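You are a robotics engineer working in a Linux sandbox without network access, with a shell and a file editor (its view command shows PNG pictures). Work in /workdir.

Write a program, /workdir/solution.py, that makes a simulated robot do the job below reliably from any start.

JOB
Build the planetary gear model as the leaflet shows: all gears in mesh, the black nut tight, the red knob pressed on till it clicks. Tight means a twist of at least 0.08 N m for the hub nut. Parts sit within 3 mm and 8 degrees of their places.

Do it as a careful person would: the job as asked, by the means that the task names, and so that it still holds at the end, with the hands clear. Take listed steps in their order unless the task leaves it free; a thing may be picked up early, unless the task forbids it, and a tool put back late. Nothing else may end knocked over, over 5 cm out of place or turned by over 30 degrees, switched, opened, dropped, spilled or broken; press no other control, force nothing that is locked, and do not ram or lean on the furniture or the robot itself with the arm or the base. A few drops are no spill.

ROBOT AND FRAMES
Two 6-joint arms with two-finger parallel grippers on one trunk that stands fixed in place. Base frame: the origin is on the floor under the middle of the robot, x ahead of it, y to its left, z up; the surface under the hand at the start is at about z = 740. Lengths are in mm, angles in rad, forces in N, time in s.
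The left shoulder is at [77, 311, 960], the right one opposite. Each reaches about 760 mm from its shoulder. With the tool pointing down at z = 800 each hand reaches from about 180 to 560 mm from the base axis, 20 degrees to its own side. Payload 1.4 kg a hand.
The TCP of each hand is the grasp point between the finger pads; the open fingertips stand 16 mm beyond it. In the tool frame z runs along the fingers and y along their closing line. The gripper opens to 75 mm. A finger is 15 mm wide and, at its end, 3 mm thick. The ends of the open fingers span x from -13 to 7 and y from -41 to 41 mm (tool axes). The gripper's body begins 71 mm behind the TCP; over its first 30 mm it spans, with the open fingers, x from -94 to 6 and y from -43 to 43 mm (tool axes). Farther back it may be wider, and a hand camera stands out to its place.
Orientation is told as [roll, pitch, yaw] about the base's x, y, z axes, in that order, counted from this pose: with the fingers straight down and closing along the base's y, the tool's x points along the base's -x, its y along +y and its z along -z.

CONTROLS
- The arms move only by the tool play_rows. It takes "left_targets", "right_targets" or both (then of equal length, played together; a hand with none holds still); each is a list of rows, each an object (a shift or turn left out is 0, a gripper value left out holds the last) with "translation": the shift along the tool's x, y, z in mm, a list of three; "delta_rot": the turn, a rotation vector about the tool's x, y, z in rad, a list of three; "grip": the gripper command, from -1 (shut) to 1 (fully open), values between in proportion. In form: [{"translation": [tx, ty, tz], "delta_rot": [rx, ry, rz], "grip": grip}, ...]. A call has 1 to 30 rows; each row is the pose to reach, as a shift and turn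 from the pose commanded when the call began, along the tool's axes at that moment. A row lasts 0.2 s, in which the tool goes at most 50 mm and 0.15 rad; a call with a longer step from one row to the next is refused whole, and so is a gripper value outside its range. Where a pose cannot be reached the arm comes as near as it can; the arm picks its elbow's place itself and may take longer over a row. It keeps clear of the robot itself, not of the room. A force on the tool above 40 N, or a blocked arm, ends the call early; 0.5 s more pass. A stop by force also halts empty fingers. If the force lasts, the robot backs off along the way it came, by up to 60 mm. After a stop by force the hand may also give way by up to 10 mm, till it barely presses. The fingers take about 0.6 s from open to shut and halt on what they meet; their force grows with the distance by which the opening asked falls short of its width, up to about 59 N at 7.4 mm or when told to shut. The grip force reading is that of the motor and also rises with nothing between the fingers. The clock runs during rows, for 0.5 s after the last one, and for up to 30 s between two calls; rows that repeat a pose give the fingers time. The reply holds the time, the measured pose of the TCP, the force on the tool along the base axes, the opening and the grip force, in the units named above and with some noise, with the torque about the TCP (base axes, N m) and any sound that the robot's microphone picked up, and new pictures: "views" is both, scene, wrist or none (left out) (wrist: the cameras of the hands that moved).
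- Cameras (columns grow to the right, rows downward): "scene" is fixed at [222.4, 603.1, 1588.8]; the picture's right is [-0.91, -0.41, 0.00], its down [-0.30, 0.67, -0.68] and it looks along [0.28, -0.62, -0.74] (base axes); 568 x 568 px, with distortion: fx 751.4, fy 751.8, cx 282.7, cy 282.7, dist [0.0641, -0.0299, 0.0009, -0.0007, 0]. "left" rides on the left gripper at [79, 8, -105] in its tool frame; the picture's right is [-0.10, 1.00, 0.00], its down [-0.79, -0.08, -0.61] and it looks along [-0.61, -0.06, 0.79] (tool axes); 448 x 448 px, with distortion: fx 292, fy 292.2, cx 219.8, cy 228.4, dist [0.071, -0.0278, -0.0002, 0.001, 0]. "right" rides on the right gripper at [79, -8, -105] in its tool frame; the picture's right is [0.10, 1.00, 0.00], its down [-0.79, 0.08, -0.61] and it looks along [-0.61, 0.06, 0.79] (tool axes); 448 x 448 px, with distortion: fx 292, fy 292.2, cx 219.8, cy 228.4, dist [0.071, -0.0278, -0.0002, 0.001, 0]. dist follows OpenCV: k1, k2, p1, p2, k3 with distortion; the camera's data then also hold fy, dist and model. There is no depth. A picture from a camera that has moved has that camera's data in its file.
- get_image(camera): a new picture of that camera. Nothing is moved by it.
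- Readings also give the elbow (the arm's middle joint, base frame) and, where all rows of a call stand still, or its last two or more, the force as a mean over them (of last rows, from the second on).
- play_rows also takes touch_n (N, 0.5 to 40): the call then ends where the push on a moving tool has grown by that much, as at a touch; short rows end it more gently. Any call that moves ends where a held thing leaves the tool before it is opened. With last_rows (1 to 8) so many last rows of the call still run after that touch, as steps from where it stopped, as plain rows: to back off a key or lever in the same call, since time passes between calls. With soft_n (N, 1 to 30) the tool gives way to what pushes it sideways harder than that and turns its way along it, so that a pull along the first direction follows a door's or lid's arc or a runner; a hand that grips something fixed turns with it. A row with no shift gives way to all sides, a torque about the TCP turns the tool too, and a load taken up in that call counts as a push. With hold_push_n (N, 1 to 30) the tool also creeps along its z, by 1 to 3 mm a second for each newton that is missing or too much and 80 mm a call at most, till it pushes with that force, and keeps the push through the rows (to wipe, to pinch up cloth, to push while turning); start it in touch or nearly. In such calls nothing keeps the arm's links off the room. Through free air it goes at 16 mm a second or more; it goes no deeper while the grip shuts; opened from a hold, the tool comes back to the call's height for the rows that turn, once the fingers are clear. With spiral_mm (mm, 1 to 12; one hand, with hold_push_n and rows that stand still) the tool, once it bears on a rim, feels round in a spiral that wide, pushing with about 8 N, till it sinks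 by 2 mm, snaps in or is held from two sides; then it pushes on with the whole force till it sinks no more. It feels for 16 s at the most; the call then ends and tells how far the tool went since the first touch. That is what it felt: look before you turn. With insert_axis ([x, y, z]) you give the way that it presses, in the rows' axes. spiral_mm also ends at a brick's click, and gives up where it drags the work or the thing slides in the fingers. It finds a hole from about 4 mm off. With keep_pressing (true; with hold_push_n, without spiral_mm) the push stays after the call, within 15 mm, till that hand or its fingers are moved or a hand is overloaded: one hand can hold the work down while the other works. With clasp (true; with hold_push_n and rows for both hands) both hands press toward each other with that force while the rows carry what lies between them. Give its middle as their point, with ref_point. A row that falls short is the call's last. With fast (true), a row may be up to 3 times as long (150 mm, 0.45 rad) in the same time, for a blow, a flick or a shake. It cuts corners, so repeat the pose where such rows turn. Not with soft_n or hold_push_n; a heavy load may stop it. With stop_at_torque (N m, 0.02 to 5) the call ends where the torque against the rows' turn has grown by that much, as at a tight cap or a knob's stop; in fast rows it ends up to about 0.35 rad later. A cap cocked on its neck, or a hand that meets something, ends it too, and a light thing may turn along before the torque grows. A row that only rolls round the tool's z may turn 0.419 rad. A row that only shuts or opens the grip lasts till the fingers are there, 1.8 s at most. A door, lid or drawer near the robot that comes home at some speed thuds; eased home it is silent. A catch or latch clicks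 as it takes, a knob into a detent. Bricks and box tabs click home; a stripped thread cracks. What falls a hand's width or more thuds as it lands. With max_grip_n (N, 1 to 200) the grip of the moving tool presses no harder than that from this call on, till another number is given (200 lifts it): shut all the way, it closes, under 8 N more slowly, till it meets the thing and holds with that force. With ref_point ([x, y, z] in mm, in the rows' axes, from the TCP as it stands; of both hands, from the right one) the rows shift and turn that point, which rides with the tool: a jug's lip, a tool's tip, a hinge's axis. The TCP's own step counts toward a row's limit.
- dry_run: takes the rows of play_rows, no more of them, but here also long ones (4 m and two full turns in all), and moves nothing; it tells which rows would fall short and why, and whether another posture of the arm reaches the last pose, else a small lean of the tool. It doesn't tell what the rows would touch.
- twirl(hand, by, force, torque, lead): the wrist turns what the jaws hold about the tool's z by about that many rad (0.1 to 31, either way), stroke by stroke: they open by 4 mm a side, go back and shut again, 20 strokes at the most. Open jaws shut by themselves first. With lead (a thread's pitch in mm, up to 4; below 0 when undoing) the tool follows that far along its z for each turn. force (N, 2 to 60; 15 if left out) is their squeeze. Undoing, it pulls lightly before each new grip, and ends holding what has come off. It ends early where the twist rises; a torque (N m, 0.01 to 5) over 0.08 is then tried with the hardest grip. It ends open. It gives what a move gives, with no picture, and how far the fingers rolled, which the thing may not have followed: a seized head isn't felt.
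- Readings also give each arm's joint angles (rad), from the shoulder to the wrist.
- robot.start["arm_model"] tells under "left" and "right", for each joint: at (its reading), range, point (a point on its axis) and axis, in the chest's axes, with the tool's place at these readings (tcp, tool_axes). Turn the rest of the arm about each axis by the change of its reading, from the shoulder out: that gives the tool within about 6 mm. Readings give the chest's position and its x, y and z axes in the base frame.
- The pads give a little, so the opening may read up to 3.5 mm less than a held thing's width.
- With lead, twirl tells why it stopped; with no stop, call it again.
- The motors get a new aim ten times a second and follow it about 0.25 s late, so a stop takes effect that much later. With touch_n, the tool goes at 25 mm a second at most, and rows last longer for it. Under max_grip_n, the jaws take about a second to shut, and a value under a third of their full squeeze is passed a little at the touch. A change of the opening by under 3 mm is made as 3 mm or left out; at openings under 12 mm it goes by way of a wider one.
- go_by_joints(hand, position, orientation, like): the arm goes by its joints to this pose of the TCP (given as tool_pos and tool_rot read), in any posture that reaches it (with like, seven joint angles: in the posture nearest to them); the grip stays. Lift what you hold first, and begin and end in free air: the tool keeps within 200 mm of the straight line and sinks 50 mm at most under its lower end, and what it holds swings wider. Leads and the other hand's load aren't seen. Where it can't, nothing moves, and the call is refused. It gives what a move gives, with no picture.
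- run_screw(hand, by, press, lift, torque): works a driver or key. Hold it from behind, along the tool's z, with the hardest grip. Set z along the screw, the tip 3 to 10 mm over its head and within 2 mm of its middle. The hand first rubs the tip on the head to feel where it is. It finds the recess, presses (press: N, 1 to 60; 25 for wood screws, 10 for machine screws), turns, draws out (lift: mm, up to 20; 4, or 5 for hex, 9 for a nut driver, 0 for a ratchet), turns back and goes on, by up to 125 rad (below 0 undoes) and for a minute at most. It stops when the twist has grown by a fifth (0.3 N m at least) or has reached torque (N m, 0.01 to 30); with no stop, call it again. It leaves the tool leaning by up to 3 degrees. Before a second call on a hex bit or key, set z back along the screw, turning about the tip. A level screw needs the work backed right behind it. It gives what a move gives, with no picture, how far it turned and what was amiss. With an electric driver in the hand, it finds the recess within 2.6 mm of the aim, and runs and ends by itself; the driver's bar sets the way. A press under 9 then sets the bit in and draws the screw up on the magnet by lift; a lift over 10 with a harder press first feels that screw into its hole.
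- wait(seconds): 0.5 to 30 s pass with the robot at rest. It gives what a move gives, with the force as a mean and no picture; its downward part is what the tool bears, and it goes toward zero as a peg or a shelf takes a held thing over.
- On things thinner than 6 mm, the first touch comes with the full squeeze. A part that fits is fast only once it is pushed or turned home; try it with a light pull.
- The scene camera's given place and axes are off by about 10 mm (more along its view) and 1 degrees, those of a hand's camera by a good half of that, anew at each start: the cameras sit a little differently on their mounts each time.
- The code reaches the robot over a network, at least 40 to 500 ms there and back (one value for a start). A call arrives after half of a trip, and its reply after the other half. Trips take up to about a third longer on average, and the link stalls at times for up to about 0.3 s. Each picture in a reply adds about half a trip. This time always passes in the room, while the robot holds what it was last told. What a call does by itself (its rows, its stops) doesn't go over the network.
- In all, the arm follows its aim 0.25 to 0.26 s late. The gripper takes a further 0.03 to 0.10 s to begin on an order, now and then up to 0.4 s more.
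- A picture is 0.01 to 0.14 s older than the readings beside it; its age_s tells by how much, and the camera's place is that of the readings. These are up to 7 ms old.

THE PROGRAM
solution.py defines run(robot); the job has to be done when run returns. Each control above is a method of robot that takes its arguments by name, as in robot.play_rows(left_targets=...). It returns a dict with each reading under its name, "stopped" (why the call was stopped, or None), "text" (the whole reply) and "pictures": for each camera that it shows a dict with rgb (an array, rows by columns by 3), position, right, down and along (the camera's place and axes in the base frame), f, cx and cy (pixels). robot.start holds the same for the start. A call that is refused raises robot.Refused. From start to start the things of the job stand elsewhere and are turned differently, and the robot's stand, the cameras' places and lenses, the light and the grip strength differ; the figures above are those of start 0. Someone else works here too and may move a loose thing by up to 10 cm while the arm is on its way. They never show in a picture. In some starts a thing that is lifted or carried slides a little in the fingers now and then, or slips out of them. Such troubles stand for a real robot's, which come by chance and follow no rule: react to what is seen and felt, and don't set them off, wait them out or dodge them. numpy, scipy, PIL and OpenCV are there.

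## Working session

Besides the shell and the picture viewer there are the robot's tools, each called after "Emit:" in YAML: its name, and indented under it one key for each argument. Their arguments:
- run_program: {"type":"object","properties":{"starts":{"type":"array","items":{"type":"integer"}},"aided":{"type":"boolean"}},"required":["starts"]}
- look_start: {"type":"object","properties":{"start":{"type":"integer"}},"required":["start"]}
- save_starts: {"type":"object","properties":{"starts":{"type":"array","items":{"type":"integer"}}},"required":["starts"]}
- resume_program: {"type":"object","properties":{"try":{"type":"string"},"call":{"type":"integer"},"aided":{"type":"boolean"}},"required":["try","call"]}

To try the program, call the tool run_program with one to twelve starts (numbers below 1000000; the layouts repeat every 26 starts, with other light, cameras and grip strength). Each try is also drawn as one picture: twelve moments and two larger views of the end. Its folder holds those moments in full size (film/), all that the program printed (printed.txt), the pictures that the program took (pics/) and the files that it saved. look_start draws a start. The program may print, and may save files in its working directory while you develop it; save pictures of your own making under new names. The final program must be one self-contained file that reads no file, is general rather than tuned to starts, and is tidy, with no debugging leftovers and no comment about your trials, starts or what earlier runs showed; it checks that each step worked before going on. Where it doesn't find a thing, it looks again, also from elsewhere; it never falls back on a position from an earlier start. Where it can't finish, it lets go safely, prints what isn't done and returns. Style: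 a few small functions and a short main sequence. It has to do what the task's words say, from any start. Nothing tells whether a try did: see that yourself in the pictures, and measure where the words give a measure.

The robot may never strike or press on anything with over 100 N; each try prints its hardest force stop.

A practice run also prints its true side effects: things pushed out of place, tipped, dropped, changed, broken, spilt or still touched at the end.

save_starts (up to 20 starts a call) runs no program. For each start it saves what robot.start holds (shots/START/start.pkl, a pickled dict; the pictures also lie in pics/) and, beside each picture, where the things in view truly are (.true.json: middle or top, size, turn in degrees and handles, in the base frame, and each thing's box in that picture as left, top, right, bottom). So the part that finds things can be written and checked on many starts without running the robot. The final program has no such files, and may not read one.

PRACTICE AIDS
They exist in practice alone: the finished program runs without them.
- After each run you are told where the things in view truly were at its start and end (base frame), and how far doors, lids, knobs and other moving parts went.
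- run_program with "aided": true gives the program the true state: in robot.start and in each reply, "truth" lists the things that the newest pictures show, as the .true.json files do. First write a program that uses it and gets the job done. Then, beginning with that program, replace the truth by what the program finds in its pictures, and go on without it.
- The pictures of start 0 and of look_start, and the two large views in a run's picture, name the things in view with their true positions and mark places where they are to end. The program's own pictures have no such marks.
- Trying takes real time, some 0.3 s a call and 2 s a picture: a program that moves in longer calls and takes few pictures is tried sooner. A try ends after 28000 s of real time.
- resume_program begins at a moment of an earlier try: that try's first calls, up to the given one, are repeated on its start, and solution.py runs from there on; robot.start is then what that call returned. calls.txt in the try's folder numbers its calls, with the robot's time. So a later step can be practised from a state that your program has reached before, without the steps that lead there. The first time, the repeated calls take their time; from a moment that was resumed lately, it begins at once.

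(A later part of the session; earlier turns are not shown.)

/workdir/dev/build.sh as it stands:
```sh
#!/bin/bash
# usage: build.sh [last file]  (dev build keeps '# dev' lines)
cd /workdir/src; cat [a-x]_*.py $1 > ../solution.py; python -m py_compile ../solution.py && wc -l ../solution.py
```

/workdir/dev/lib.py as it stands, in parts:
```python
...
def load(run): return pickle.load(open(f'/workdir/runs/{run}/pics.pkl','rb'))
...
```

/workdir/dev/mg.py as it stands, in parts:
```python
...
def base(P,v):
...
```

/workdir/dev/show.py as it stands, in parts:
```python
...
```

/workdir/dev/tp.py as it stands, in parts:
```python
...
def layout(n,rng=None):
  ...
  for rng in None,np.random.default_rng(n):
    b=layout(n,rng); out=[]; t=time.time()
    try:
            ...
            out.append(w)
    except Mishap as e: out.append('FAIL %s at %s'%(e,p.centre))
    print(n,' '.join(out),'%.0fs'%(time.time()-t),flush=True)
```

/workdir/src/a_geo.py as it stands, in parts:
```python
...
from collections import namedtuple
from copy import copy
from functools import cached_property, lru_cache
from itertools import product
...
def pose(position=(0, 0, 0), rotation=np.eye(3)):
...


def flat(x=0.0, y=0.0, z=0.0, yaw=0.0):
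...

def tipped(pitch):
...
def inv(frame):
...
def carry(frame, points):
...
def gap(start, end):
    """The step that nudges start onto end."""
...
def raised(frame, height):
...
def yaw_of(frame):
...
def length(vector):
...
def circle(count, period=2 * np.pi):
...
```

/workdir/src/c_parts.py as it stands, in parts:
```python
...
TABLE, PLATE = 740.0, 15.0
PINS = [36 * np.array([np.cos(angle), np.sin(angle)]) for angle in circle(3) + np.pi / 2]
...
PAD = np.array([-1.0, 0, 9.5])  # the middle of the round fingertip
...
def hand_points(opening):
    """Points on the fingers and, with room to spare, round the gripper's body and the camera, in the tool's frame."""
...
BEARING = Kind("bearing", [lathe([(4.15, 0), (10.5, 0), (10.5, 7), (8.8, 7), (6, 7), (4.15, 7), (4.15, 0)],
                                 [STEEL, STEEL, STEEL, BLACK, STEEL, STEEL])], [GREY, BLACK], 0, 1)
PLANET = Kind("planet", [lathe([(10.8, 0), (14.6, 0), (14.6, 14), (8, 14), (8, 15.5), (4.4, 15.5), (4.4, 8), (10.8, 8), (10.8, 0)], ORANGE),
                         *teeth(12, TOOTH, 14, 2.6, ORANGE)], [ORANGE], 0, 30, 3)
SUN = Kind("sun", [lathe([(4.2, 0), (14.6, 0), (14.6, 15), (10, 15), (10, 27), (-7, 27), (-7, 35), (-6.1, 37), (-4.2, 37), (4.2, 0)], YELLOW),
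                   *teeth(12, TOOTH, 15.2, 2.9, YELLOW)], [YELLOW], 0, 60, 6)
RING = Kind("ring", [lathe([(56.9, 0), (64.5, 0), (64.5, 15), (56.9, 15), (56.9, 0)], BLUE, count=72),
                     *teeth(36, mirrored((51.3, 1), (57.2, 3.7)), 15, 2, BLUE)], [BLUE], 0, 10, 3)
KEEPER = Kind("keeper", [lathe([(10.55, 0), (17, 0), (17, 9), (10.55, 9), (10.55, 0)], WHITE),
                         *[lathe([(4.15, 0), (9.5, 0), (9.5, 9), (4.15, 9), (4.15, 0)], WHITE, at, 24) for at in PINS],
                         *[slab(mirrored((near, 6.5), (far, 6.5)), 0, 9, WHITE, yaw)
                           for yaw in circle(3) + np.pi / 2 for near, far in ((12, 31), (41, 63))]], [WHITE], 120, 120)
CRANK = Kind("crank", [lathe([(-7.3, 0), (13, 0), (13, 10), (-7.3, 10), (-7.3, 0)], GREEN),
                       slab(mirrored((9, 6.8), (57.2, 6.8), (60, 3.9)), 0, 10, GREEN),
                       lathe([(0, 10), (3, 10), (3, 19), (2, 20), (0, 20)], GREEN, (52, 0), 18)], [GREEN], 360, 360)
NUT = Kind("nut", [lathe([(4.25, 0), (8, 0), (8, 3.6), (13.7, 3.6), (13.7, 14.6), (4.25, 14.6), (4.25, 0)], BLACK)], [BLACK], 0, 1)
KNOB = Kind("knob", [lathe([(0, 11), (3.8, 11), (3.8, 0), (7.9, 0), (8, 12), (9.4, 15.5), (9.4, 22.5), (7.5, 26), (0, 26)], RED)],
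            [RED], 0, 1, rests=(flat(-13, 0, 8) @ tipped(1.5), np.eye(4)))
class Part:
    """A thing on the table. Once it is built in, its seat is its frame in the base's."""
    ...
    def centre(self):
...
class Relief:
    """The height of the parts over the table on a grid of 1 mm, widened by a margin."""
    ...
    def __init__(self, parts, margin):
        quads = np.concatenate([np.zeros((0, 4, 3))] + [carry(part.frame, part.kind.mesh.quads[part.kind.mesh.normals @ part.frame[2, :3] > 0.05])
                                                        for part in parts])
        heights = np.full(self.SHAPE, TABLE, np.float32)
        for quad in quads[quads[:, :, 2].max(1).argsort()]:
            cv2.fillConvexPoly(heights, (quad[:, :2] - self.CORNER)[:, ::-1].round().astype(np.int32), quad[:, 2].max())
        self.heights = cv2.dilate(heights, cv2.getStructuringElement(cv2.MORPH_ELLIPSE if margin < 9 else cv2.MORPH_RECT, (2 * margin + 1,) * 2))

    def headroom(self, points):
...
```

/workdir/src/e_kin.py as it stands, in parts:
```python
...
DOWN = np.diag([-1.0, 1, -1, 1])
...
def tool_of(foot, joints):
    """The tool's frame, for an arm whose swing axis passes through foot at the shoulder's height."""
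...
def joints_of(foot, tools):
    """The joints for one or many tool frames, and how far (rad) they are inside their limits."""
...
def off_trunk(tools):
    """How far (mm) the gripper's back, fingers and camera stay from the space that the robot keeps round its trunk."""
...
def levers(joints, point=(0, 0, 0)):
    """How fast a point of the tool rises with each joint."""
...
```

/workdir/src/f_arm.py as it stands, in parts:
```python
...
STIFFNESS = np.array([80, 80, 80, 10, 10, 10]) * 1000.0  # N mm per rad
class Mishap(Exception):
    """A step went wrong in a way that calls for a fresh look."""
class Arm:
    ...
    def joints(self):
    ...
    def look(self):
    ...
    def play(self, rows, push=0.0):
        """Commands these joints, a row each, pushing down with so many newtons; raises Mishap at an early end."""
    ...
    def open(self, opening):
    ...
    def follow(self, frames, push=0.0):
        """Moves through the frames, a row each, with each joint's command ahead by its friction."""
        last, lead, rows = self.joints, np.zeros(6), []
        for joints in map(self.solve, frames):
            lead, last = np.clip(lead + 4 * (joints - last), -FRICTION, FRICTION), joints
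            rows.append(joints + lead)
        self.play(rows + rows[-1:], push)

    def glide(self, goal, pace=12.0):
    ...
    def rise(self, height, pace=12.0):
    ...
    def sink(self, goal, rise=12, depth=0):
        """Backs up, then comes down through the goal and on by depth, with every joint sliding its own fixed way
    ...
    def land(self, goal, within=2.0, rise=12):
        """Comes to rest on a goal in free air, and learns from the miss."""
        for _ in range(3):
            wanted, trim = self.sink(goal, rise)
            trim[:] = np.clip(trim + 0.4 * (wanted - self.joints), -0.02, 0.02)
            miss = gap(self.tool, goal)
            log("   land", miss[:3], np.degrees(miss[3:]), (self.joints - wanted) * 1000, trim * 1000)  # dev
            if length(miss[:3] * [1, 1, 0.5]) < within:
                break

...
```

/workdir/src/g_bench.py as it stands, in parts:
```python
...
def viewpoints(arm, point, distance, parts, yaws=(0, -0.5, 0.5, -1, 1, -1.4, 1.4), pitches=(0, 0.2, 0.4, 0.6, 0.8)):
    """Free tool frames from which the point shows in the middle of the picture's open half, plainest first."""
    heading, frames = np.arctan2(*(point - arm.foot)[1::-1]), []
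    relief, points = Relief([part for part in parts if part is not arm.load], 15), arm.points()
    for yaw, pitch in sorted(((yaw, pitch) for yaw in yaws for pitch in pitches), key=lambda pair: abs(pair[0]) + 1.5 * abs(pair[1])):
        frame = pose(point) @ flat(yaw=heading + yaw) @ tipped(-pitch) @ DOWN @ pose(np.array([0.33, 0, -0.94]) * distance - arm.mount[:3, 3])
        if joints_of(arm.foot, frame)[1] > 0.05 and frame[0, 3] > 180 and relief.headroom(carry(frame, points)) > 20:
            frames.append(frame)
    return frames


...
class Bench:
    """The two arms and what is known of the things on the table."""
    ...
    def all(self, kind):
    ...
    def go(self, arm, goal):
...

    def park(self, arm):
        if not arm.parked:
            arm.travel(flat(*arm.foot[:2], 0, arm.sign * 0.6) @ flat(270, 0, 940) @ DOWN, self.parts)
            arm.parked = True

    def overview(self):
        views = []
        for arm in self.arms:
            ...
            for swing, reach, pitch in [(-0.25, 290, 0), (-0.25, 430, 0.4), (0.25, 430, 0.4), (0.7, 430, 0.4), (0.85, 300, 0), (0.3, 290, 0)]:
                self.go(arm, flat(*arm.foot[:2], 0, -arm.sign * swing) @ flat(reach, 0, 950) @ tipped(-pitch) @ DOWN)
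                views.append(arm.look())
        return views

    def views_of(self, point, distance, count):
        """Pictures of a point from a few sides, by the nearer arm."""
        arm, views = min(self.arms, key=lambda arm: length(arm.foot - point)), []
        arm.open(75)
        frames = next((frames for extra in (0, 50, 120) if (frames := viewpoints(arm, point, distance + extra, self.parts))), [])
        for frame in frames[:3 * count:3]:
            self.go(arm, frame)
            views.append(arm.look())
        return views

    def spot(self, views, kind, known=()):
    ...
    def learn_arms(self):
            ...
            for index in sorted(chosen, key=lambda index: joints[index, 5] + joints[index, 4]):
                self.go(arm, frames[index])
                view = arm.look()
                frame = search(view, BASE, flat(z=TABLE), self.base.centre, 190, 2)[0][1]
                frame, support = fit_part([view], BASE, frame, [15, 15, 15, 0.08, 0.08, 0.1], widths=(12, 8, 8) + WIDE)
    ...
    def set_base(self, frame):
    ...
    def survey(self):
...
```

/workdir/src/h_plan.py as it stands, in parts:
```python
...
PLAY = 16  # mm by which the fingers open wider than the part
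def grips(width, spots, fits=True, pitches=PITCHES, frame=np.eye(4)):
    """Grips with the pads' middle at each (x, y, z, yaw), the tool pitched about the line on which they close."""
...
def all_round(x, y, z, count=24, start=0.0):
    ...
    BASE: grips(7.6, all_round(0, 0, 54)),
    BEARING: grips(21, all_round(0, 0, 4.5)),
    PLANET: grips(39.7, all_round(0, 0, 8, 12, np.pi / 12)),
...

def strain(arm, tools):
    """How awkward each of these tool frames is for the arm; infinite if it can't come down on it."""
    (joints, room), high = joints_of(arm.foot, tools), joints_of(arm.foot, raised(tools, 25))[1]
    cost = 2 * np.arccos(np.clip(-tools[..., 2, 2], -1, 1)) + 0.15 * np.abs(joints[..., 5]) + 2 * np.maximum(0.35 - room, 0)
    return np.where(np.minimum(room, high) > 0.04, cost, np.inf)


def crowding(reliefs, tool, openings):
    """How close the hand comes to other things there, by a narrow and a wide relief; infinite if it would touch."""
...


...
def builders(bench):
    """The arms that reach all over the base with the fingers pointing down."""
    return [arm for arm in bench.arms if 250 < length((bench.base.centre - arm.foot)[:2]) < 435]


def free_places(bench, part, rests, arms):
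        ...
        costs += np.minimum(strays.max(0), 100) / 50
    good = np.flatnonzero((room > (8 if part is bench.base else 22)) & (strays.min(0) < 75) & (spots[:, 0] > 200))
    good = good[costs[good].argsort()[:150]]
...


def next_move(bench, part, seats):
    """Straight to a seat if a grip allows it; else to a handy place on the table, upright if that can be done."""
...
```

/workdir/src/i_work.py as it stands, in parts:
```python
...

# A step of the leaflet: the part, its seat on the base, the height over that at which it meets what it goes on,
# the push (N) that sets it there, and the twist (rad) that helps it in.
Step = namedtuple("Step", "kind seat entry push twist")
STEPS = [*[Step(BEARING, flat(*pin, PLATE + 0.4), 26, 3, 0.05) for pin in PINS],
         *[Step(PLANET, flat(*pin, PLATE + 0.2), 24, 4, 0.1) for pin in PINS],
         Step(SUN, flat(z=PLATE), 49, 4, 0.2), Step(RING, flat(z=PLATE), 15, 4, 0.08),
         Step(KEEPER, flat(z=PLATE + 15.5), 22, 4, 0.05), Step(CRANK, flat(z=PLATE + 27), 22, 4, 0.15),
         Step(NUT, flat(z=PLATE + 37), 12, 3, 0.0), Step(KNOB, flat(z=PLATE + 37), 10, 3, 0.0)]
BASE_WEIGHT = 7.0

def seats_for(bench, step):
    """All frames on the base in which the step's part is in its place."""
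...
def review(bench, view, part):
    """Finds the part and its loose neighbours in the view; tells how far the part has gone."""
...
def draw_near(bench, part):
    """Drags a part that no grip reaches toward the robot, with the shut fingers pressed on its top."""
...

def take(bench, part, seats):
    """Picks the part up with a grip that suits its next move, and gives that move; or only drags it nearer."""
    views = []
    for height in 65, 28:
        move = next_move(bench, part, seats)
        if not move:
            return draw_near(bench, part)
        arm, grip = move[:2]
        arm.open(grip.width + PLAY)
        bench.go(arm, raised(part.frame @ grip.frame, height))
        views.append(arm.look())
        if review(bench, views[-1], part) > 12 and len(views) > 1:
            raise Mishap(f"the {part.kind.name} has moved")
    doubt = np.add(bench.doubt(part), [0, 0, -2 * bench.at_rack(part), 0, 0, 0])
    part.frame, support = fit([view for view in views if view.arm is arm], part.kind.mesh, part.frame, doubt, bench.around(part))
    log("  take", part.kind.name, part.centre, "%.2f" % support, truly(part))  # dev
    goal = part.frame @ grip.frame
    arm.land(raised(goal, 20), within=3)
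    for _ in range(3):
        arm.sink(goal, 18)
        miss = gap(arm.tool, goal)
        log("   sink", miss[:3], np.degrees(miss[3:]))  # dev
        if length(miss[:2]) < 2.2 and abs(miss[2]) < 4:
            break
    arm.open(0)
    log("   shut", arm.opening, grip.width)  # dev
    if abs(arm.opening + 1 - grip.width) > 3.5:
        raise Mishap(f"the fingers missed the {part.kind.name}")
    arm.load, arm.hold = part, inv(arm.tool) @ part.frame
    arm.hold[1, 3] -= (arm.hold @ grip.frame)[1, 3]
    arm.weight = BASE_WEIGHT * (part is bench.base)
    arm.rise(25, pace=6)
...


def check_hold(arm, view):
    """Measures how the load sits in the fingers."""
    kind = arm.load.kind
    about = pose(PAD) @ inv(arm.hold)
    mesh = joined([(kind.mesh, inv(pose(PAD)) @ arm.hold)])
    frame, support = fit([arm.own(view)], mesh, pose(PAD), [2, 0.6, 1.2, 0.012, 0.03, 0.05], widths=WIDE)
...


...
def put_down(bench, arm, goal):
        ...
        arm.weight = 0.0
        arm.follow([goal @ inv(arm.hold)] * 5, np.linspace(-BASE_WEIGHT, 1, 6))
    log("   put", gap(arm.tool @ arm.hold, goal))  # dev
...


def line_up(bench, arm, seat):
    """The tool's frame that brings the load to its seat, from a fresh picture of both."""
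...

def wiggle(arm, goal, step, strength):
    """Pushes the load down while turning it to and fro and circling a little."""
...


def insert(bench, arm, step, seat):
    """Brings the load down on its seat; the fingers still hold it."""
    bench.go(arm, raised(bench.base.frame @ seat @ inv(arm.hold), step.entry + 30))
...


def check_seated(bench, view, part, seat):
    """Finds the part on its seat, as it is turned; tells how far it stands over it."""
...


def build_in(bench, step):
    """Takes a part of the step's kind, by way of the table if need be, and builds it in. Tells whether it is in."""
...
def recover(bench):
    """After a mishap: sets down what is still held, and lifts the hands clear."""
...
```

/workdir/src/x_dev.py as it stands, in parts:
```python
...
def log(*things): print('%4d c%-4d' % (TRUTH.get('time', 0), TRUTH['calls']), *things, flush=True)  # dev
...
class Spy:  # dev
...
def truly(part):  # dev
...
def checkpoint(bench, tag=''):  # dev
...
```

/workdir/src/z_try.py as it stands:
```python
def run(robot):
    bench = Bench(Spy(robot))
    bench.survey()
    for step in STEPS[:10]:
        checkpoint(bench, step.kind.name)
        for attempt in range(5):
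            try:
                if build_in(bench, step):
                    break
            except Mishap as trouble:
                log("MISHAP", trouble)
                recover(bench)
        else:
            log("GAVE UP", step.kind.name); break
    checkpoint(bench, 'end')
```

```bash
cd /workdir && python - <<'EOF'
import re
def sub(path, old, new, count=1):
    s=open(path).read()
    assert s.count(old)>=1, (path, old)
    open(path,'w').write(s.replace(old,new,count))
sub('src/h_plan.py','return np.where(np.minimum(room, high) > 0.04, cost, np.inf)','return np.where((np.minimum(room, high) > 0.04) & (off_trunk(tools) > 15), cost, np.inf)')
sub('src/h_plan.py','(spots[:, 0] > 200))','(spots[:, 0] > (285 if part is bench.base else 245)))')
sub('src/h_plan.py','return [arm for arm in bench.arms if 250 < length((bench.base.centre - arm.foot)[:2]) < 435]','return [arm for arm in bench.arms if 250 < length((bench.base.centre - arm.foot)[:2]) < 435 and bench.base.centre[0] > 270]')
sub('src/h_plan.py','BEARING: grips(21, all_round(0, 0, 4.5))','BEARING: grips(21, all_round(0, 0, 6))')
sub('src/g_bench.py','and frame[0, 3] > 180 and','and off_trunk(frame) > 15 and')
sub('src/g_bench.py','''    def park(self, arm):''','''    def look_from(self, arm, frame):
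        """A picture from this tool frame, or from as near to it as the arm came."""
        with suppress(Mishap):
            self.go(arm, frame)
        return arm.look()

    def park(self, arm):''')
sub('src/g_bench.py','''                self.go(arm, flat(*arm.foot[:2], 0, -arm.sign * swing) @ flat(reach, 0, 950) @ tipped(-pitch) @ DOWN)
                views.append(arm.look())
''','''                views.append(self.look_from(arm, flat(*arm.foot[:2], 0, -arm.sign * swing) @ flat(reach, 0, 950) @ tipped(-pitch) @ DOWN))
''')
sub('src/g_bench.py','''        arm, views = min(self.arms, key=lambda arm: length(arm.foot - point)), []
''','''        arm = min(self.arms, key=lambda arm: length(arm.foot - point))
''')
sub('src/g_bench.py','''        for frame in frames[:3 * count:3]:
            self.go(arm, frame)
            views.append(arm.look())
        return views
''','''        return [self.look_from(arm, frame) for frame in frames[:3 * count:3]]
''')
sub('src/g_bench.py','''                self.go(arm, frames[index])
                view = arm.look()
''','''                view = self.look_from(arm, frames[index])
''')
sub('src/a_geo.py','from copy import copy\n','from contextlib import suppress\nfrom copy import copy\n')
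sub('src/f_arm.py','''        self.play(rows + rows[-1:], push)
''','''        self.play(rows + rows[-1:], np.pad(np.broadcast_to(push, len(rows)), (0, 1), "edge"))
''')
sub('src/f_arm.py','''            trim[:] = np.clip(trim + 0.4 * (wanted - self.joints), -0.02, 0.02)
''','''            trim[:] = np.clip(trim + 0.4 * np.clip(wanted - self.joints, -0.01, 0.01), -0.02, 0.02)
''')
sub('src/c_parts.py','''                                                        for part in parts])''','''                                                        for part in parts if not part.lost])''')
s=open('src/i_work.py').read()
a=s.index('# A step of the leaflet'); b=s.index('BASE_WEIGHT')
s=s[:a]+'''# A step of the leaflet: the part, its seat on the base, the height over that at which it meets what it goes on,
# the hardest push (N) that it may get, and the twist (rad) that helps it in.
Step = namedtuple("Step", "kind seat entry push twist")
STEPS = [*[Step(BEARING, flat(*pin, PLATE + 0.4), 26, 30, 0.05) for pin in PINS],
         *[Step(PLANET, flat(*pin, PLATE + 0.2), 19, 30, 0.1) for pin in PINS],
         Step(SUN, flat(z=PLATE), 49, 12, 0.25), Step(RING, flat(z=PLATE), 15, 6, 0.1),
         Step(KEEPER, flat(z=PLATE + 15.5), 14, 20, 0.03), Step(CRANK, flat(z=PLATE + 27), 12, 20, 0.15),
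         Step(NUT, flat(z=PLATE + 37), 12, 3, 0.0), Step(KNOB, flat(z=PLATE + 37), 10, 30, 0.0)]
'''+s[b:]
a=s.index('def take('); b=s.index('def check_hold')
s=s[:a]+'''def take(bench, part, seats):
    """Picks the part up with a grip that suits its next move, and gives that move; or only drags it nearer."""
    for height in 65, 28:
        move = next_move(bench, part, seats)
        if not move:
            return draw_near(bench, part)
        arm, grip = move[:2]
        arm.open(grip.width + PLAY)
        bench.go(arm, raised(part.frame @ grip.frame, height))
        if review(bench, arm.look(), part) > 12 and height < 65:
            raise Mishap(f"the {part.kind.name} has moved")
    goal = part.frame @ grip.frame
    arm.land(raised(goal, 20), within=3)
    for _ in range(3):
        arm.sink(goal, 18)
        miss = gap(arm.tool, goal)
        log("   sink", miss[:3], np.degrees(miss[3:]))  # dev
        if length(miss[:2]) < 2.2 and abs(miss[2]) < 3:
            break
    arm.open(0)
    log("   shut", arm.opening, grip.width)  # dev
    if abs(arm.opening + 1 - grip.width) > 3.5:
        raise Mishap(f"the fingers missed the {part.kind.name}")
    arm.load, arm.hold = part, inv(arm.tool) @ part.frame
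    arm.hold[1, 3] -= (arm.hold @ grip.frame)[1, 3]
    arm.weight = BASE_WEIGHT * (part is bench.base)
    arm.rise(25, pace=6)
    return move


'''+s[b:]
s=s.replace("    about = pose(PAD) @ inv(arm.hold)\n","")
s=s.replace("np.linspace(-BASE_WEIGHT, 1, 6))","np.linspace(-BASE_WEIGHT, 1, 5))")
a=s.index('def wiggle('); b=s.index('def check_seated')
s=s[:a]+'''def stir(arm, goal, radius, twist, push):
    """Pushes the load toward its goal while circling and turning it to and fro, then eases off."""
    axis, phases = pose((goal @ arm.hold)[:3, 3]), np.linspace(0, 4 * np.pi, 26)
    swell, height = np.sin(phases / 4), max(gap(goal, arm.tool)[2], 0)
    frames = [axis @ flat(radius * size * np.cos(phase), radius * size * np.sin(phase), max(height - 2 * phase, 0), twist * np.sin(phase / 2))
              @ inv(axis) @ goal for phase, size in zip(phases, swell)]
    arm.follow(frames, push * np.minimum(2 * swell, 1))


def put_on(bench, arm, step, seat):
    """Brings the load onto what it goes on; gives the tool's frame for its seat."""
    bench.go(arm, raised(bench.base.frame @ seat @ inv(arm.hold), step.entry + 32))
    goal = line_up(bench, arm, seat)
    for _ in range(4):
        if length(gap(arm.tool, goal)[:2]) > 12:
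            bench.go(arm, raised(goal, step.entry + 32))
            goal = line_up(bench, arm, seat)
        arm.land(raised(goal, step.entry + 9), within=2.5)
        goal = line_up(bench, arm, seat)
        arm.sink(raised(goal, step.entry), depth=min(step.entry, 12))
        for radius in 2, 3.5, 0:
            goal = line_up(bench, arm, seat)
            miss = gap(bench.base.frame @ seat, arm.tool @ arm.hold)
            log("   put on", miss * [1, 1, 1, 57, 57, 57], truly(Part(step.kind, arm.tool @ arm.hold)))  # dev
            if miss[2] < step.entry - 4 or length(miss[:2]) < 0.9:
                return goal
            if radius:
                stir(arm, raised(goal, step.entry - 6), radius, step.twist, 2)
        arm.glide(raised(goal, step.entry + 14), pace=6)
    raise Mishap(f"the {step.kind.name} doesn't go on")


def press_home(bench, arm, step, seat, goal):
    """Presses the load down, harder each time, till it is seen on its seat; tells whether it got there."""
    for share in 0.2, 0.4, 0.6, 0.8, 1, 1:
        stir(arm, goal, 1.5, step.twist, share * step.push)
        goal = line_up(bench, arm, seat)
        miss = gap(bench.base.frame @ seat, arm.tool @ arm.hold)
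        log("   pressed", share * step.push, miss * [1, 1, 1, 57, 57, 57], truly(Part(step.kind, arm.tool @ arm.hold)))  # dev
        if miss[2] < 1.3:
            return True
    return False


'''+s[b:]
s=s.replace('''    insert(bench, arm, step, seat)
''','''    press_home(bench, arm, step, seat, put_on(bench, arm, step, seat))
''')
open('src/i_work.py','w').write(s)
open('src/z_try.py','w').write('''def run(robot):
    bench = Bench(Spy(robot))
    bench.survey()
    for step in STEPS[:10]:
        checkpoint(bench, step.kind.name)
        for attempt in range(6):
            try:
                if build_in(bench, step):
                    break
            except Mishap as trouble:
                log("MISHAP", trouble)
                if any(arm.load for arm in bench.arms) or "seated" in str(trouble):
                    checkpoint(bench, 'stop'); return
                recover(bench)
        else:
            log("GAVE UP", step.kind.name); break
    checkpoint(bench, 'end')
''')
EOF
dev/build.sh z_try.py && time python dev/tp.py 2>&1 | cut -c1-220
```

```text
1348 ../solution.py
0 base->[290.  60.] r/l be:L0 be:L0 be:L0 pl:L0 pl:L0 pl:R8L0L0L0L0LOOP su:L5L0 ri:R0 ke:L3 cr:R0R0 nu:R0 kn:R0R8R0 4s
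0 base->[310.  60.] l be:L0 be:L0 be:L0 pl:L0 pl:L0 pl:R8L0 su:L5L0 ri:R0 ke:L3 cr:L0 nu:R0 kn:R5L0 2s
1 r be:R0 be:R3 be:L0R0 pl:R0 pl:R6R0 pl:L0R0 su:L0R0 ri:R0 ke:L5R0 cr:R8R0 nu:R5R0 kn:L7R0 3s
1 r be:R0 be:R3 be:L0 pl:R0 pl:R6R0 pl:L0 su:L0R0 ri:R0 ke:L5R0 cr:drag7R6R0 nu:R5R0 kn:L7R0 3s
2 r be:L0R0 be:L0R0 be:L0R0 pl:R0 pl:L0R0 pl:R8R0 su:R0 ri:R0 ke:L5R0 cr:R0 nu:R5R0 kn:R6R0 3s
2 r be:L0R0 be:L0R0 be:L0R0 pl:R0 pl:L0R0 pl:R8R0 su:R0 ri:R0 ke:L5R0 cr:R3 nu:R5R0 kn:R0R6R0 4s
3 l be:L0 be:L0 be:L0 pl:R6L0 pl:L0 pl:L5L0 su:L5L0 ri:R0 ke:L0 cr:L0L0 nu:R0 kn:R5L0 2s
3 l be:L0 be:L0 be:L0 pl:R6L0 pl:L0 pl:L5L0 su:L5L0 ri:R0 ke:L0 cr:L0L0 nu:R0 kn:L8L0 2s
4 base->[390. 400.] l be:L0 be:L0 be:L0 pl:L0 pl:L0 pl:L0 su:L0 ri:R0L0 ke:L3 cr:L3 nu:R0L0 kn:R5L0 2s
4 base->[390. 400.] l be:L0 be:L0 be:L0 pl:L0 pl:L0 pl:L0 su:L0 ri:R0L0 ke:L3 cr:L0 nu:R0L0 kn:R6L0 2s
5 r be:R3 be:L0R0 be:L0R0 pl:R0 pl:R0 pl:L0R0 su:R0 ri:R7R0 ke:L5R0 cr:R3 nu:R0 kn:R6R0 3s
5 r be:R0 be:L0R0 be:L0R0 pl:R0 pl:R0 pl:L0R0 su:R0 ri:R7R0 ke:L5R0 cr:R3 nu:R0 kn:R7R0 3s
6 base->[390. 360.] l be:L0 be:L0 be:L0 pl:L0 pl:L7L0 pl:L0 su:L0 ri:R0L0 ke:L5L0 cr:R0L0 nu:L0 kn:R6L0 3s
6 base->[390. 360.] l be:L0 be:L0 be:L0 pl:L0 pl:L7L0 pl:L0 su:L0 ri:R0L0 ke:L6L0 cr:R0L0 nu:L0 kn:R3L6L0 3s
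7 base->[ 410. -380.] r be:L0R0 be:L0R0 be:L0R0 pl:R0 pl:L3R0 pl:L5R0 su:L0R0 ri:R0 ke:L0R0 cr:R0 nu:R0 kn:L7R0 3s
7 base->[ 390. -400.] r be:L0R0 be:L0R0 be:L0R0 pl:R0 pl:L3R0 pl:L5R0 su:L0R0 ri:R0 ke:L0R0 cr:R0 nu:R0 kn:L7R0 3s
Traceback (most recent call last):
  File "/workdir/dev/tp.py", line 38, in <module>
    m=next_move(b,p,seats_for(b,st))
                    ~~~~~~~~~^^^^^^
  File "src", line 1090, in seats_for
ValueError: matmul: Input operand 0 does not have enough dimensions (has 0, gufunc core with signature (n?,k),(k,m?)->(n?,m?) requires 1)
real	0m50.510s
user	0m48.329s
sys	0m0.382s
```

```bash
cd /workdir && cat > /tmp/dbg.py <<'EOF'
import sys; sys.argv=['x']
src=open('dev/tp.py').read().split('for n in ([int')[0]
exec(src)
b=layout(0)
m=next_move(b,b.base,[]); b.set_base(m.goal); print(m.goal[:3,3], np.degrees(yaw_of(m.goal)))
for st in STEPS[3:6]:
    goal=b.base.frame@st.seat
    print(goal[:3,3])
    for arm in b.arms:
        for pitch in 0,0.25:
            tools=np.array([flat(*goal[:3,3],yaw)@flat(z=8)@tipped(-pitch)@DOWN@pose(-PAD) for yaw in circle(12)])
            print(arm.side,pitch,off_trunk(tools).round(),joints_of(arm.foot,tools)[1].round(2))
EOF
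python /tmp/dbg.py; cat src/z_probe.py; grep -c . runs/015_start4/printed.txt; head -30 runs/015_start4/printed.txt | cut -c1-200
```

```text
[290.  60. 740.] -150.00000000000003
[308.    28.82 755.2 ]
right 0 [26. 37. 69. 72. 38. 12.  3. 12. 38. 72. 69. 37.] [ 0.64  0.6   0.59  0.62  0.67  0.41 -0.13 -0.7  -1.   -0.43  0.13  0.65]
right 0.25 [-4. 11. 54. 73. 53. 38. 32. 38. 53. 73. 54. 11.] [ 0.9   0.99  1.02  0.96  0.83  0.3  -0.24 -0.75 -1.02 -0.51  0.01  0.55]
left 0 [26. 37. 69. 72. 38. 12.  3. 12. 38. 72. 69. 37.] [ 0.76  0.76  0.24 -0.31 -0.9  -0.8  -0.22  0.33  0.8   0.76  0.73  0.73]
left 0.25 [-4. 11. 54. 73. 53. 38. 32. 38. 53. 73. 54. 11.] [ 0.82  0.65  0.11 -0.42 -0.93 -0.85 -0.33  0.2   0.74  0.81  0.79  0.79]
[308.    91.18 755.2 ]
right 0 [26. 37. 69. 72. 38. 12.  3. 12. 38. 72. 69. 37.] [ 0.46  0.39  0.37  0.4   0.48  0.48 -0.05 -0.61 -1.1  -0.52  0.03  0.55]
right 0.25 [-4. 11. 54. 73. 53. 38. 32. 38. 53. 73. 54. 11.] [ 0.72  0.84  0.87  0.82  0.7   0.38 -0.15 -0.67 -1.1  -0.59 -0.07  0.47]
left 0 [26. 37. 69. 72. 38. 12.  3. 12. 38. 72. 69. 37.] [ 0.84  0.75  0.39 -0.16 -0.74 -0.94 -0.35  0.21  0.72  0.81  0.84  0.84]
left 0.25 [-4. 11. 54. 73. 53. 38. 32. 38. 53. 73. 54. 11.] [ 0.6   0.64  0.24 -0.29 -0.81 -0.97 -0.46  0.07  0.61  0.61  0.58  0.58]
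[254.   60.  755.2]
right 0 [  8.   8.  19.  18. -16. -41. -45. -41. -16.  18.  19.   8.] [ 0.67  0.62  0.6   0.62  0.66  0.56  0.03 -0.53 -1.11 -0.59 -0.03  0.5 ]
right 0.25 [-10. -10.  -0.  21.   1. -13. -18. -13.   1.  21.  -0. -10.] [ 0.86  0.98  1.    0.99  0.88  0.45 -0.08 -0.6  -1.11 -0.66 -0.14  0.39]
left 0 [  8.   8.  19.  18. -16. -41. -45. -41. -16.  18.  19.   8.] [ 0.73  0.64  0.2  -0.36 -0.96 -0.72 -0.13  0.41  0.68  0.76  0.8   0.79]
left 0.25 [-10. -10.  -0.  21.   1. -13. -18. -13.   1.  21.  -0. -10.] [ 0.54  0.58  0.05 -0.48 -0.99 -0.79 -0.27  0.26  0.57  0.53  0.51  0.51]
def run(robot):
    b=Bench(Spy(robot)); rng=np.random.default_rng(0); out=[]
    for a in b.arms:
        b.go(a,flat(*a.foot[:2],0,-a.sign*.6)@flat(330,0,900)@DOWN)
        n=0
        while n<260:
            f=flat(*a.foot[:2],0,-a.sign*rng.uniform(-.5,1.35))@flat(rng.uniform(150,420),0,rng.uniform(750,930),rng.uniform(-1.9,1.9))@tipped(-rng.choice([0,0,0.25,.5,.8,-.3]))@DOWN
            j,room=joints_of(a.foot,f)
            if room<.02 or f[0,3]<150: continue
            n+=1; s=inv(a.aim)@f
            try: t=robot.dry_run(**{a.side+'_targets':[{'translation':list(s[:3,3]),'delta_rot':list(turn_of(s))}]})['text']
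            except robot.Refused as e: t='REF '+str(e)
            out.append((a.side,f,j,t))
    pickle.dump(out,open('dry.pkl','wb')); print(out[0][3])
1
every row is in reach
```

```bash
cd /workdir && cat > /tmp/dbg.py <<'EOF'
import sys; sys.path.insert(0,'dev')
from lib import *
foot=np.array([60,300,960.])
for r in 230,300,370,440,470:
  for roll in 0,1.2:
    f=flat(*foot[:2],0,-0.9)@flat(r,0,765,roll)@DOWN
    j,room=joints_of(foot,f)
    for F in 30,:
        d=-F*levers(j,PAD)/STIFFNESS
        g=tool_of(foot,j+d); print(r,roll,'j',j,'d',d*1000,'shift',gap(f,g)*[1,1,1,57,57,57],'trunk %.0f -> %.0f'%(off_trunk(f),off_trunk(g)), 'room %.2f'%joints_of(foot,g)[1])
EOF
python /tmp/dbg.py
python - <<'EOF'
import pickle,sys
sys.path.insert(0,'/workdir/dev')
from lib import *
D=pickle.load(open('/workdir/runs/015_start4/dry.pkl','rb'))
import collections
rows=[(off_trunk(f),f[:3,3],'body' in t) for s,f,j,t in D]
for c,p,bad in sorted(rows,key=lambda r:r[0]):
    if abs(p[1])>230 and c<25: print('%.0f'%c,p.round(),bad)
EOF
```

```text
230 0 j [-0.9   0.39  0.77 -1.15 -0.    0.  ] d [  -0.     79.09   41.78 -129.37   -0.26   -0.  ] shift [ -2.58   3.18 -26.17  -0.39  -0.29  -0.  ] trunk -2 -> -10 room 0.39
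230 1.2 j [-0.73  0.32  0.87 -1.19 -0.    1.03] d [ -0.    77.73  46.61 -66.26 110.64  -0.  ] shift [ -3.47  28.2  -25.22   6.9   -1.77  -0.18] trunk 0 -> -10 room 0.28
300 0 j [-0.9   0.57  0.44 -1.01 -0.    0.  ] d [  -0.    105.34   51.46 -129.37   -0.26   -0.  ] shift [ -8.62  10.79 -41.04   1.22   0.98   0.  ] trunk 1 -> -10 room 0.71
300 1.2 j [-0.77  0.51  0.56 -1.07 -0.    1.07] d [ -0.   104.21  56.22 -62.21 112.95  -0.  ] shift [ -9.94  36.13 -39.49   8.51  -0.47  -0.32] trunk 0 -> -10 room 0.58
370 0 j [-0.9   0.78  0.06 -0.84 -0.    0.  ] d [  -0.    131.59   61.9  -129.37   -0.26   -0.  ] shift [-14.67  18.42 -60.07   2.85   2.28   0.  ] trunk 39 -> 28 room 0.87
370 1.2 j [-0.79  0.7   0.21 -0.91 -0.    1.09] d [ -0.   130.61  66.72 -59.56 114.36  -0.  ] shift [-16.39  44.12 -57.94  10.16   0.86  -0.45] trunk 11 -> -7 room 0.87
440 0 j [-0.9   1.04 -0.44 -0.6  -0.    0.  ] d [  -0.    157.84   72.42 -129.37   -0.26   -0.  ] shift [-20.05  25.19 -83.4    4.49   3.59   0.  ] trunk 82 -> 68 room 0.63
440 1.2 j [-0.81  0.93 -0.23 -0.7  -0.    1.11] d [ -0.   156.96  77.48 -57.7  115.3   -0.  ] shift [-22.33  51.61 -80.66  11.81   2.19  -0.58] trunk 52 -> 33 room 0.66
470 0 j [-0.9   1.21 -0.77 -0.44 -0.    0.  ] d [  -0.    169.09   76.6  -129.37   -0.26   -0.  ] shift [-21.54  27.07 -94.82   5.18   4.13   0.  ] trunk 101 -> 87 room 0.36
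470 1.2 j [-0.82  1.06 -0.48 -0.58 -0.    1.12] d [ -0.   168.25  81.99 -57.06 115.61  -0.  ] shift [-24.4   54.3  -91.78  12.51   2.75  -0.64] trunk 71 -> 50 room 0.54
-27 [ 215. -354.  790.] True
-10 [ 264. -388.  762.] True
-10 [257. 348. 753.] True
-10 [298. 330. 751.] True
-8 [ 243. -383.  766.] False
-7 [230. 256. 785.] False
-6 [202. 377. 844.] True
-5 [207. 338. 824.] True
-4 [ 239. -340.  817.] True
-1 [ 239. -340.  764.] False
-1 [271. 340. 860.] False
-1 [204. 361. 853.] True
-0 [238. 259. 765.] False
2 [215. 280. 840.] False
2 [328. 254. 804.] False
2 [250. 332. 864.] False
3 [292. 289. 832.] False
3 [212. 346. 845.] False
7 [ 210. -336.  828.] False
10 [ 249. -277.  831.] False
11 [204. 251. 761.] False
12 [ 230. -298.  873.] False
12 [ 271. -256.  803.] False
13 [270. 368. 768.] False
14 [222. 358. 856.] False
15 [330. 287. 775.] False
15 [232. 264. 812.] False
18 [ 224. -344.  763.] False
19 [ 236. -269.  863.] False
19 [ 275. -275.  881.] False
20 [248. 393. 787.] False
20 [ 280. -351.  882.] False
21 [231. 297. 862.] False
21 [279. 397. 761.] False
21 [211. 275. 875.] False
23 [218. 344. 866.] False
23 [ 249. -314.  885.] False
24 [211. 381. 872.] False
25 [ 317. -394.  806.] False
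```

```bash
cd /workdir && cat > dev/ed.py <<'EOF'
def sub(path, old, new, count=1):
    path='/workdir/src/'+path; s=open(path).read()
    assert s.count(old)>=1, (path, old)
    open(path,'w').write(s.replace(old,new,count))
def between(path, a, b, new):
    path='/workdir/src/'+path; s=open(path).read()
    i=s.index(a); j=s.index(b,i) if b else len(s)
    open(path,'w').write(s[:i]+new+s[j:])
EOF
python - <<'EOF'
import sys; sys.path.insert(0,'dev')
from ed import *
between('h_plan.py','def strain','def crowding','''def strain(arm, tools):
    """How awkward each of these tool frames is for the arm; infinite if it can't come down on it."""
    (joints, room), high, trunk = joints_of(arm.foot, tools), joints_of(arm.foot, raised(tools, 25))[1], off_trunk(tools)
    cost = 2 * np.arccos(np.clip(-tools[..., 2, 2], -1, 1)) + 0.15 * np.abs(joints[..., 5]) + 2 * np.maximum(0.35 - room, 0)
    return np.where((np.minimum(room, high) > 0.04) & (trunk > 12), cost + np.maximum(40 - trunk, 0) / 60, np.inf)


''')
sub('h_plan.py','(285 if part is bench.base else 245)','(305 if part is bench.base else 245)')
sub('h_plan.py','bench.base.centre[0] > 270','bench.base.centre[0] > 295')
sub('i_work.py','''        stir(arm, goal, 1.5, step.twist, share * step.push)
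''','''        with suppress(Mishap):
            stir(arm, goal, 1.5, step.twist, share * step.push)
''')
EOF
sed -i "s/^    b=layout(n,rng); out=\[\]; t=time.time()/    b=layout(n,rng); out=['%s'%b.base.centre[:2].round()]; t=time.time()/; s/^    except Mishap as e/    except Exception as e/" dev/tp.py
dev/build.sh z_try.py && time python dev/tp.py 2>&1 | cut -c1-220
```

```text
1349 ../solution.py
0 [521. -78.] base->[310.  60.] l be:L0 be:L0 be:L0 pl:L0 pl:L0 pl:R8L0L0L0L0LOOP su:L5L0 ri:R0 ke:L3 cr:L0L0 nu:R0 kn:R0L7L0 4s
0 [521. -78.] base->[310.  60.] l be:L0 be:L0 be:L0 pl:L0 pl:L0 pl:R8L0 su:L5L0 ri:R0 ke:L3 cr:L0 nu:R0 kn:R5L0 2s
1 [ 354. -185.] r be:R0 be:R3 be:L0R0 pl:R0 pl:R6R0 pl:L0R0 su:L0R0 ri:R0 ke:L5R0 cr:R8R0 nu:R5R0 kn:L7R0 3s
1 [ 354. -185.] r be:R0 be:R3 be:L3 pl:R0 pl:R6R0 pl:L3 su:L0R0 ri:R0 ke:L5R0 cr:drag7R6R0 nu:R5R0 kn:L7R0 3s
2 [ 355. -198.] r be:L0R0 be:L0R0 be:L0R0 pl:R0 pl:L0R0 pl:R8R0 su:R0 ri:R0 ke:L5R0 cr:R0 nu:R5R0 kn:R6R0 3s
2 [ 355. -198.] r be:L0R0 be:L0R0 be:L0R0 pl:R0 pl:L0R0 pl:R8R0 su:R0 ri:R0 ke:L5R0 cr:R3 nu:R5R0 kn:R0R6R0 4s
3 [327.  45.] l be:L0 be:L0 be:L0 pl:R6L0 pl:L0 pl:L5L0 su:L5L0 ri:R0 ke:L0 cr:L0L0 nu:R0 kn:R5L0 2s
3 [327.  45.] l be:L0 be:L0 be:L0 pl:R6L0 pl:L0 pl:L5L0 su:L5L0 ri:R0 ke:L0 cr:L0L0 nu:R0 kn:L7L0 2s
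4 [562.  -8.] base->[390. 400.] l be:L0 be:L0 be:L0 pl:L0 pl:L0 pl:L0 su:L0 ri:R0L0 ke:L3 cr:L3 nu:R0L0 kn:R5L0 3s
4 [562.  -8.] base->[390. 400.] l be:L0 be:L0 be:L0 pl:L0 pl:L0 pl:L0 su:L0 ri:R0L0 ke:L3 cr:L0 nu:R0L0 kn:R6L0 2s
5 [ 388. -272.] r be:R3 be:L0R0 be:L0R0 pl:R0 pl:R0 pl:L0R0 su:R0 ri:R7R0 ke:L5R0 cr:R3 nu:R0 kn:R6R0 3s
5 [ 388. -272.] r be:R0 be:L0R0 be:L0R0 pl:R0 pl:R0 pl:L0R0 su:R0 ri:R7R0 ke:L5R0 cr:R3 nu:R0 kn:R7R0 3s
6 [635.  28.] base->[390. 360.] l be:L0 be:L0 be:L0 pl:L0 pl:L7L0 pl:L0 su:L0 ri:R0L0 ke:L5L0 cr:R0L0 nu:L0 kn:R6L0 3s
6 [635.  28.] base->[390. 360.] l be:L0 be:L0 be:L0 pl:L0 pl:L7L0 pl:L0 su:L0 ri:R0L0 ke:L6L0 cr:R0L0 nu:L0 kn:R3L6L0 3s
7 [629.  42.] base->[ 410. -380.] r be:L0R0 be:L0R0 be:L0R0 pl:R0 pl:L3R0 pl:L5R0 su:L0R0 ri:R0 ke:L0R0 cr:R0 nu:R0 kn:L7R0 4s
7 [629.  42.] base->[ 390. -400.] r be:L0R0 be:L0R0 be:L0R0 pl:R0 pl:L3R0 pl:L5R0 su:L0R0 ri:R0 ke:L0R0 cr:R0 nu:R0 kn:L7R0 3s
8 [ 529. -158.] base->[330. 220.] l be:L0 be:L0 be:L0 pl:L0 pl:L0 pl:drag7R6L0 su:L0 ri:R0L0 ke:L3 cr:R0L0L0L0L0LOOP nu:R0L0 FAIL matmul: Input operand 0 does not have enough dimensions (has 0, gufunc core with signature
8 [ 529. -158.] base->[330. 220.] l be:L0 be:L0 be:L0 pl:L0 pl:L0 pl:drag7R6L0 su:L0 ri:R0 ke:L3L0 cr:R0L0 nu:R0L0 kn:R7L0 3s
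9 [607. -52.] base->[430. 380.] l be:L0 be:L0 be:L0 pl:L0 pl:L0 pl:R0L0 su:L0 ri:R0L0 ke:L5L0 cr:R3L0 nu:R0L0 kn:R7L0 3s
9 [607. -52.] base->[430. 380.] l be:L0 be:L0 be:L0 pl:L0 pl:L0 pl:R0L0 su:L0 ri:R0L0 ke:L5L0 cr:R3L0 nu:R0L0 kn:R0L6L0 3s
10 [386. -43.] r be:L0 be:L0 be:L0 pl:R0 pl:L3 pl:drag8L7R0 su:L0 ri:R0 ke:L3 cr:R0 nu:R0 kn:R5R0 2s
10 [386. -43.] r be:L0 be:L0 be:L0 pl:R0 pl:L0 pl:drag8L7R0 su:L0 ri:R0 ke:L3 cr:R0 nu:R0 kn:R6R0 2s
11 [ 591. -135.] base->[350. 240.] l be:L0 be:L0 be:L0 pl:L0 pl:L0 pl:L0 su:drag8L7L0 ri:R0L0 ke:L5L0 cr:R0L0 nu:R0L0 kn:R6L0 3s
11 [ 591. -135.] base->[350. 240.] l be:L0 be:L0 be:L0 pl:L0 pl:L0 pl:L0 su:L9L0 ri:R0L0 ke:L5L0 cr:R0L0 nu:R0L0 kn:R6L0 3s
12 [587.  63.] base->[310. -40.] r/l be:L0 be:L0 be:L0 pl:L0 pl:L0L0L0L0L0LOOP pl:L0 su:L0 ri:R0 ke:L0 cr:R0 nu:R0 kn:R6R0 3s
12 [587.  63.] base->[310. -40.] r/l be:L0 be:L0 be:L0 pl:L0 pl:L0 pl:L3 su:L0 ri:R0 ke:L0 cr:R0 nu:R0 kn:R0R6R0 2s
13 [527. -44.] base->[310. 120.] l be:L0 be:L0 be:L0 pl:L0 pl:L0L0L0L0L0LOOP pl:L0 su:L6L0 ri:R0 ke:L0 cr:L8L0 nu:R0 kn:R0L6L0 4s
13 [527. -44.] base->[310. 120.] l be:L0 be:L0 be:L0 pl:L0 pl:L0 pl:L6L0 su:L6L0 ri:R0 ke:L0 cr:R8L0 nu:R0 kn:L0L7L0 3s
14 [ 602. -103.] base->[330. 400.] l be:L0 be:L0 be:L0 pl:L0 pl:L0 pl:R0L0 su:L0 ri:R0L0 ke:L3 cr:R5L0 nu:L0 kn:L8L0 2s
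14 [ 602. -103.] base->[330. 400.] l be:L0 be:L0 be:L0 pl:L0 pl:L0 pl:R0L0 su:L0 ri:R0L0 ke:L3 cr:R5L0 nu:L0 kn:R6L0 2s
15 [330.  13.] r/l be:L0 be:L0 be:L0 pl:L0 pl:L0 pl:drag9L7L0 su:L5L0 ri:R5R0 ke:L0 cr:R0 nu:R5R0 kn:R8R0 3s
15 [330.  13.] r/l be:L0 be:L0 be:L0 pl:L0 pl:L0 pl:drag9L7L0 su:L5L0 ri:R5R0 ke:L3 cr:R0 nu:R5R0 kn:R8R0 3s
16 [ 551. -186.] base->[310.  60.] l be:L0 be:L0 be:L0 pl:R0 pl:L6L0 pl:R7L0 su:L0 ri:R0 ke:L3 cr:R0 nu:R0 kn:L8L0 2s
16 [ 551. -186.] base->[310.  60.] l be:L0 be:L0 be:L0 pl:R0 pl:L6L0L0L0L0LOOP pl:L0 su:L0 ri:R0 ke:L3 cr:R0 nu:R0 kn:R5L0 2s
17 [ 356. -206.] r be:R3 be:L0R0 be:L0R0 pl:L0R0 pl:R8R0 pl:drag9L7R0 su:L5R0 ri:R0 ke:L0R0 cr:R5R0 nu:R0 kn:R6R0 4s
17 [ 356. -206.] r be:R0 be:L0R0 be:L0R0 pl:L0R0 pl:R8R0 pl:drag9L7R0 su:L5R0 ri:R0 ke:L0R0 cr:R5R0 nu:R0 kn:R0R6R0 4s
18 [455. -80.] base->[310.   0.] r/l be:L0 be:L0 be:L0 pl:L0 pl:L0L0L0L0L0LOOP pl:L0 su:L7R0 ri:R7L0 ke:L5L0 cr:R0R0 nu:R0 kn:L0L5L0 5s
18 [455. -80.] base->[310.   0.] r/l be:L0 be:L0 be:L0 pl:L0 pl:L3 pl:L8L0 su:L7R0 ri:R7R0 ke:L5L0 cr:R0 nu:R0 kn:L0L6L0 3s
19 [ 539. -188.] base->[310.   0.] r/l be:L0 be:L0 be:L0 pl:L0 pl:L5L0 (planet missing) su:L8L0 ri:R0 ke:L6L0 cr:R0 nu:R0 kn:R7R0 2s
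19 [ 539. -188.] base->[310.   0.] r/l be:L0 be:L0 be:L0 pl:L0 pl:L5L0 (planet missing) su:L9L0 ri:R0 ke:L5L0 cr:R0 nu:R0 kn:R8R0 2s
20 [428. -72.] r be:L0 be:L0R0 be:L0 pl:R5R0 pl:R8R0 pl:drag8L7R0 su:L3 ri:R0 ke:L5R0 cr:R0 nu:R0 kn:R7R0 3s
20 [428. -72.] r be:L0 be:L0R0 be:L0 pl:R5R0 pl:R8R0 pl:drag8L7R0 su:L3 ri:R0 ke:L3 cr:R0 nu:R0 kn:R7R0 3s
21 [ 317. -180.] r be:R0 be:R0 be:L3 pl:R0 pl:R7R0 pl:L3 su:R0 ri:R0 ke:L5R0 cr:R3 nu:R0 kn:R4R6R0 2s
21 [ 317. -180.] r be:R0 be:R0 be:L0R0 pl:R0 pl:R7R0 pl:L0R0 su:R0 ri:R0 ke:L5R0 cr:R0 nu:R0 kn:R4R6R0 3s
22 [401.  51.] l be:L0 be:L0 be:L0 pl:L6L0 pl:L8L0 pl:L6L0 su:L0 ri:R6L0 ke:L3 cr:L0L0 nu:R0 kn:R7L0 2s
22 [401.  51.] l be:L0 be:L0 be:L0 pl:L6L0 pl:L8L0 pl:L6L0 su:L0 ri:R5L0 ke:L3 cr:L0L0 nu:R0 kn:L8L0 2s
23 [525.  -2.] base->[ 410. -380.] r be:L0R0 be:L0R0 be:L0R0 pl:drag8R7R0 pl:R0 pl:L5R0 su:L0R0 ri:R0 ke:L3R0 cr:R0 nu:R0 kn:L7R0 4s
23 [525.  -2.] base->[ 410. -380.] r be:L0R0 be:L0R0 be:L0R0 pl:drag8R7R0 pl:R0 pl:L5R0 su:L0R0 ri:R0 ke:L3R0 cr:R0 nu:R0 kn:R0L7R0 4s
24 [569. -79.] base->[ 350. -420.] r be:L0R0 be:L0R0 be:L0R0 pl:R0 pl:R0 pl:L0R0 su:L5R0 ri:R0 ke:L5R0 cr:R0 nu:R0 kn:R6R0 3s
24 [569. -79.] base->[ 350. -420.] r be:L0R0 be:L0R0 be:L0R0 pl:R0 pl:R0 pl:L0R0 su:L5R0 ri:R0 ke:L5R0 cr:R0 nu:R0 kn:R0R6R0 4s
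25 [ 581. -114.] base->[ 370. -400.] r be:R0 be:R3 be:L0R0 pl:R6R0 pl:R0 pl:L6R0 su:R0 ri:R5R0 ke:L3R0 cr:R3 nu:R0 kn:R0R6R0 3s
25 [ 581. -114.] base->[ 390. -400.] r be:R0 be:R3 be:L0R0 pl:R6R0 pl:R0 pl:L6R0 su:R0 ri:R5R0 ke:L3R0 cr:R0 nu:R0 kn:R7R0 3s
real	2m33.140s
user	2m29.944s
sys	0m0.719s
```

```bash
cd /workdir && cat > /tmp/dbg.py <<'EOF'
import sys; sys.argv=['x']
src=open('dev/tp.py').read().split('for n in ([int')[0]
exec(src)
b=layout(12)
m=next_move(b,b.base,[]); b.set_base(m.goal); print(m.goal[:3,3], np.degrees(yaw_of(m.goal)))
for st in STEPS[:5]:
    p=min([p for p in b.all(st.kind) if p.seat is None],key=lambda p:length(p.centre-b.base.centre))
    for k in range(3):
        m=next_move(b,p,seats_for(b,st))
        p.frame=m.goal if m.final else flat(*m.goal[:2,3],TABLE,yaw_of(m.goal))
        if m.final: p.seat=inv(b.base.frame)@m.goal; break
    print(st.kind.name,m.final,p.frame[:3,3])
goal=b.base.frame@st.seat; print(goal[:3,3])
rel=[Relief([o for o in b.parts if o is not p],mm) for mm in (3,8)]
for arm in b.arms:
    for pitch in 0,0.25:
        tools=np.array([flat(*goal[:3,3],yaw)@flat(z=8)@tipped(-pitch)@DOWN@pose(-PAD) for yaw in circle(24)])
        print(arm.side,pitch,strain(arm,tools).round(1),[ '%.0f'%rel[0].headroom(carry(t,np.r_[hand_points(39.7),hand_points(49.7)])) for t in tools])
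EOF
python /tmp/dbg.py
```

```text
[310. -40. 740.] -30.00000000000003
bearing True [328.    -8.82 755.4 ]
bearing True [274.  -40.  755.4]
bearing True [328.   -71.18 755.4 ]
planet True [328.    -8.82 755.2 ]
planet False [410. 300. 740.]
[274.  -40.  755.2]
right 0 [inf inf inf 0.4 0.1 0.1 0.1 0.5 inf inf inf inf inf inf inf inf inf inf inf inf 0.6 0.6 inf inf] ['2', '2', '-17', '-29', '-37', '-41', '-39', '-43', '2', '2', '2', '2', '2', '2', '2', '2', '2', '-43', '-39', '-41', '-37', '-29', '-17', '2']
right 0.25 [inf inf inf inf 0.9 0.6 0.6 0.8 1.  inf inf inf inf inf inf inf inf inf inf inf 1.7 inf inf inf] ['1', '1', '1', '-11', '-32', '-39', '-39', '-45', '-26', '1', '1', '1', '1', '1', '1', '1', '-26', '-45', '-39', '-39', '-32', '-11', '1', '1']
left 0 [inf inf inf 0.7 1.  inf inf inf inf inf inf inf inf inf inf inf inf 0.4 0.1 0.  0.1 0.4 inf inf] ['2', '2', '-17', '-29', '-37', '-41', '-39', '-43', '2', '2', '2', '2', '2', '2', '2', '2', '2', '-43', '-39', '-41', '-37', '-29', '-17', '2']
left 0.25 [inf inf inf inf inf inf inf inf inf inf inf inf inf inf inf inf 1.  0.8 0.6 0.5 0.8 inf inf inf] ['1', '1', '1', '-11', '-32', '-39', '-39', '-45', '-26', '1', '1', '1', '1', '1', '1', '1', '-26', '-45', '-39', '-39', '-32', '-11', '1', '1']
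```

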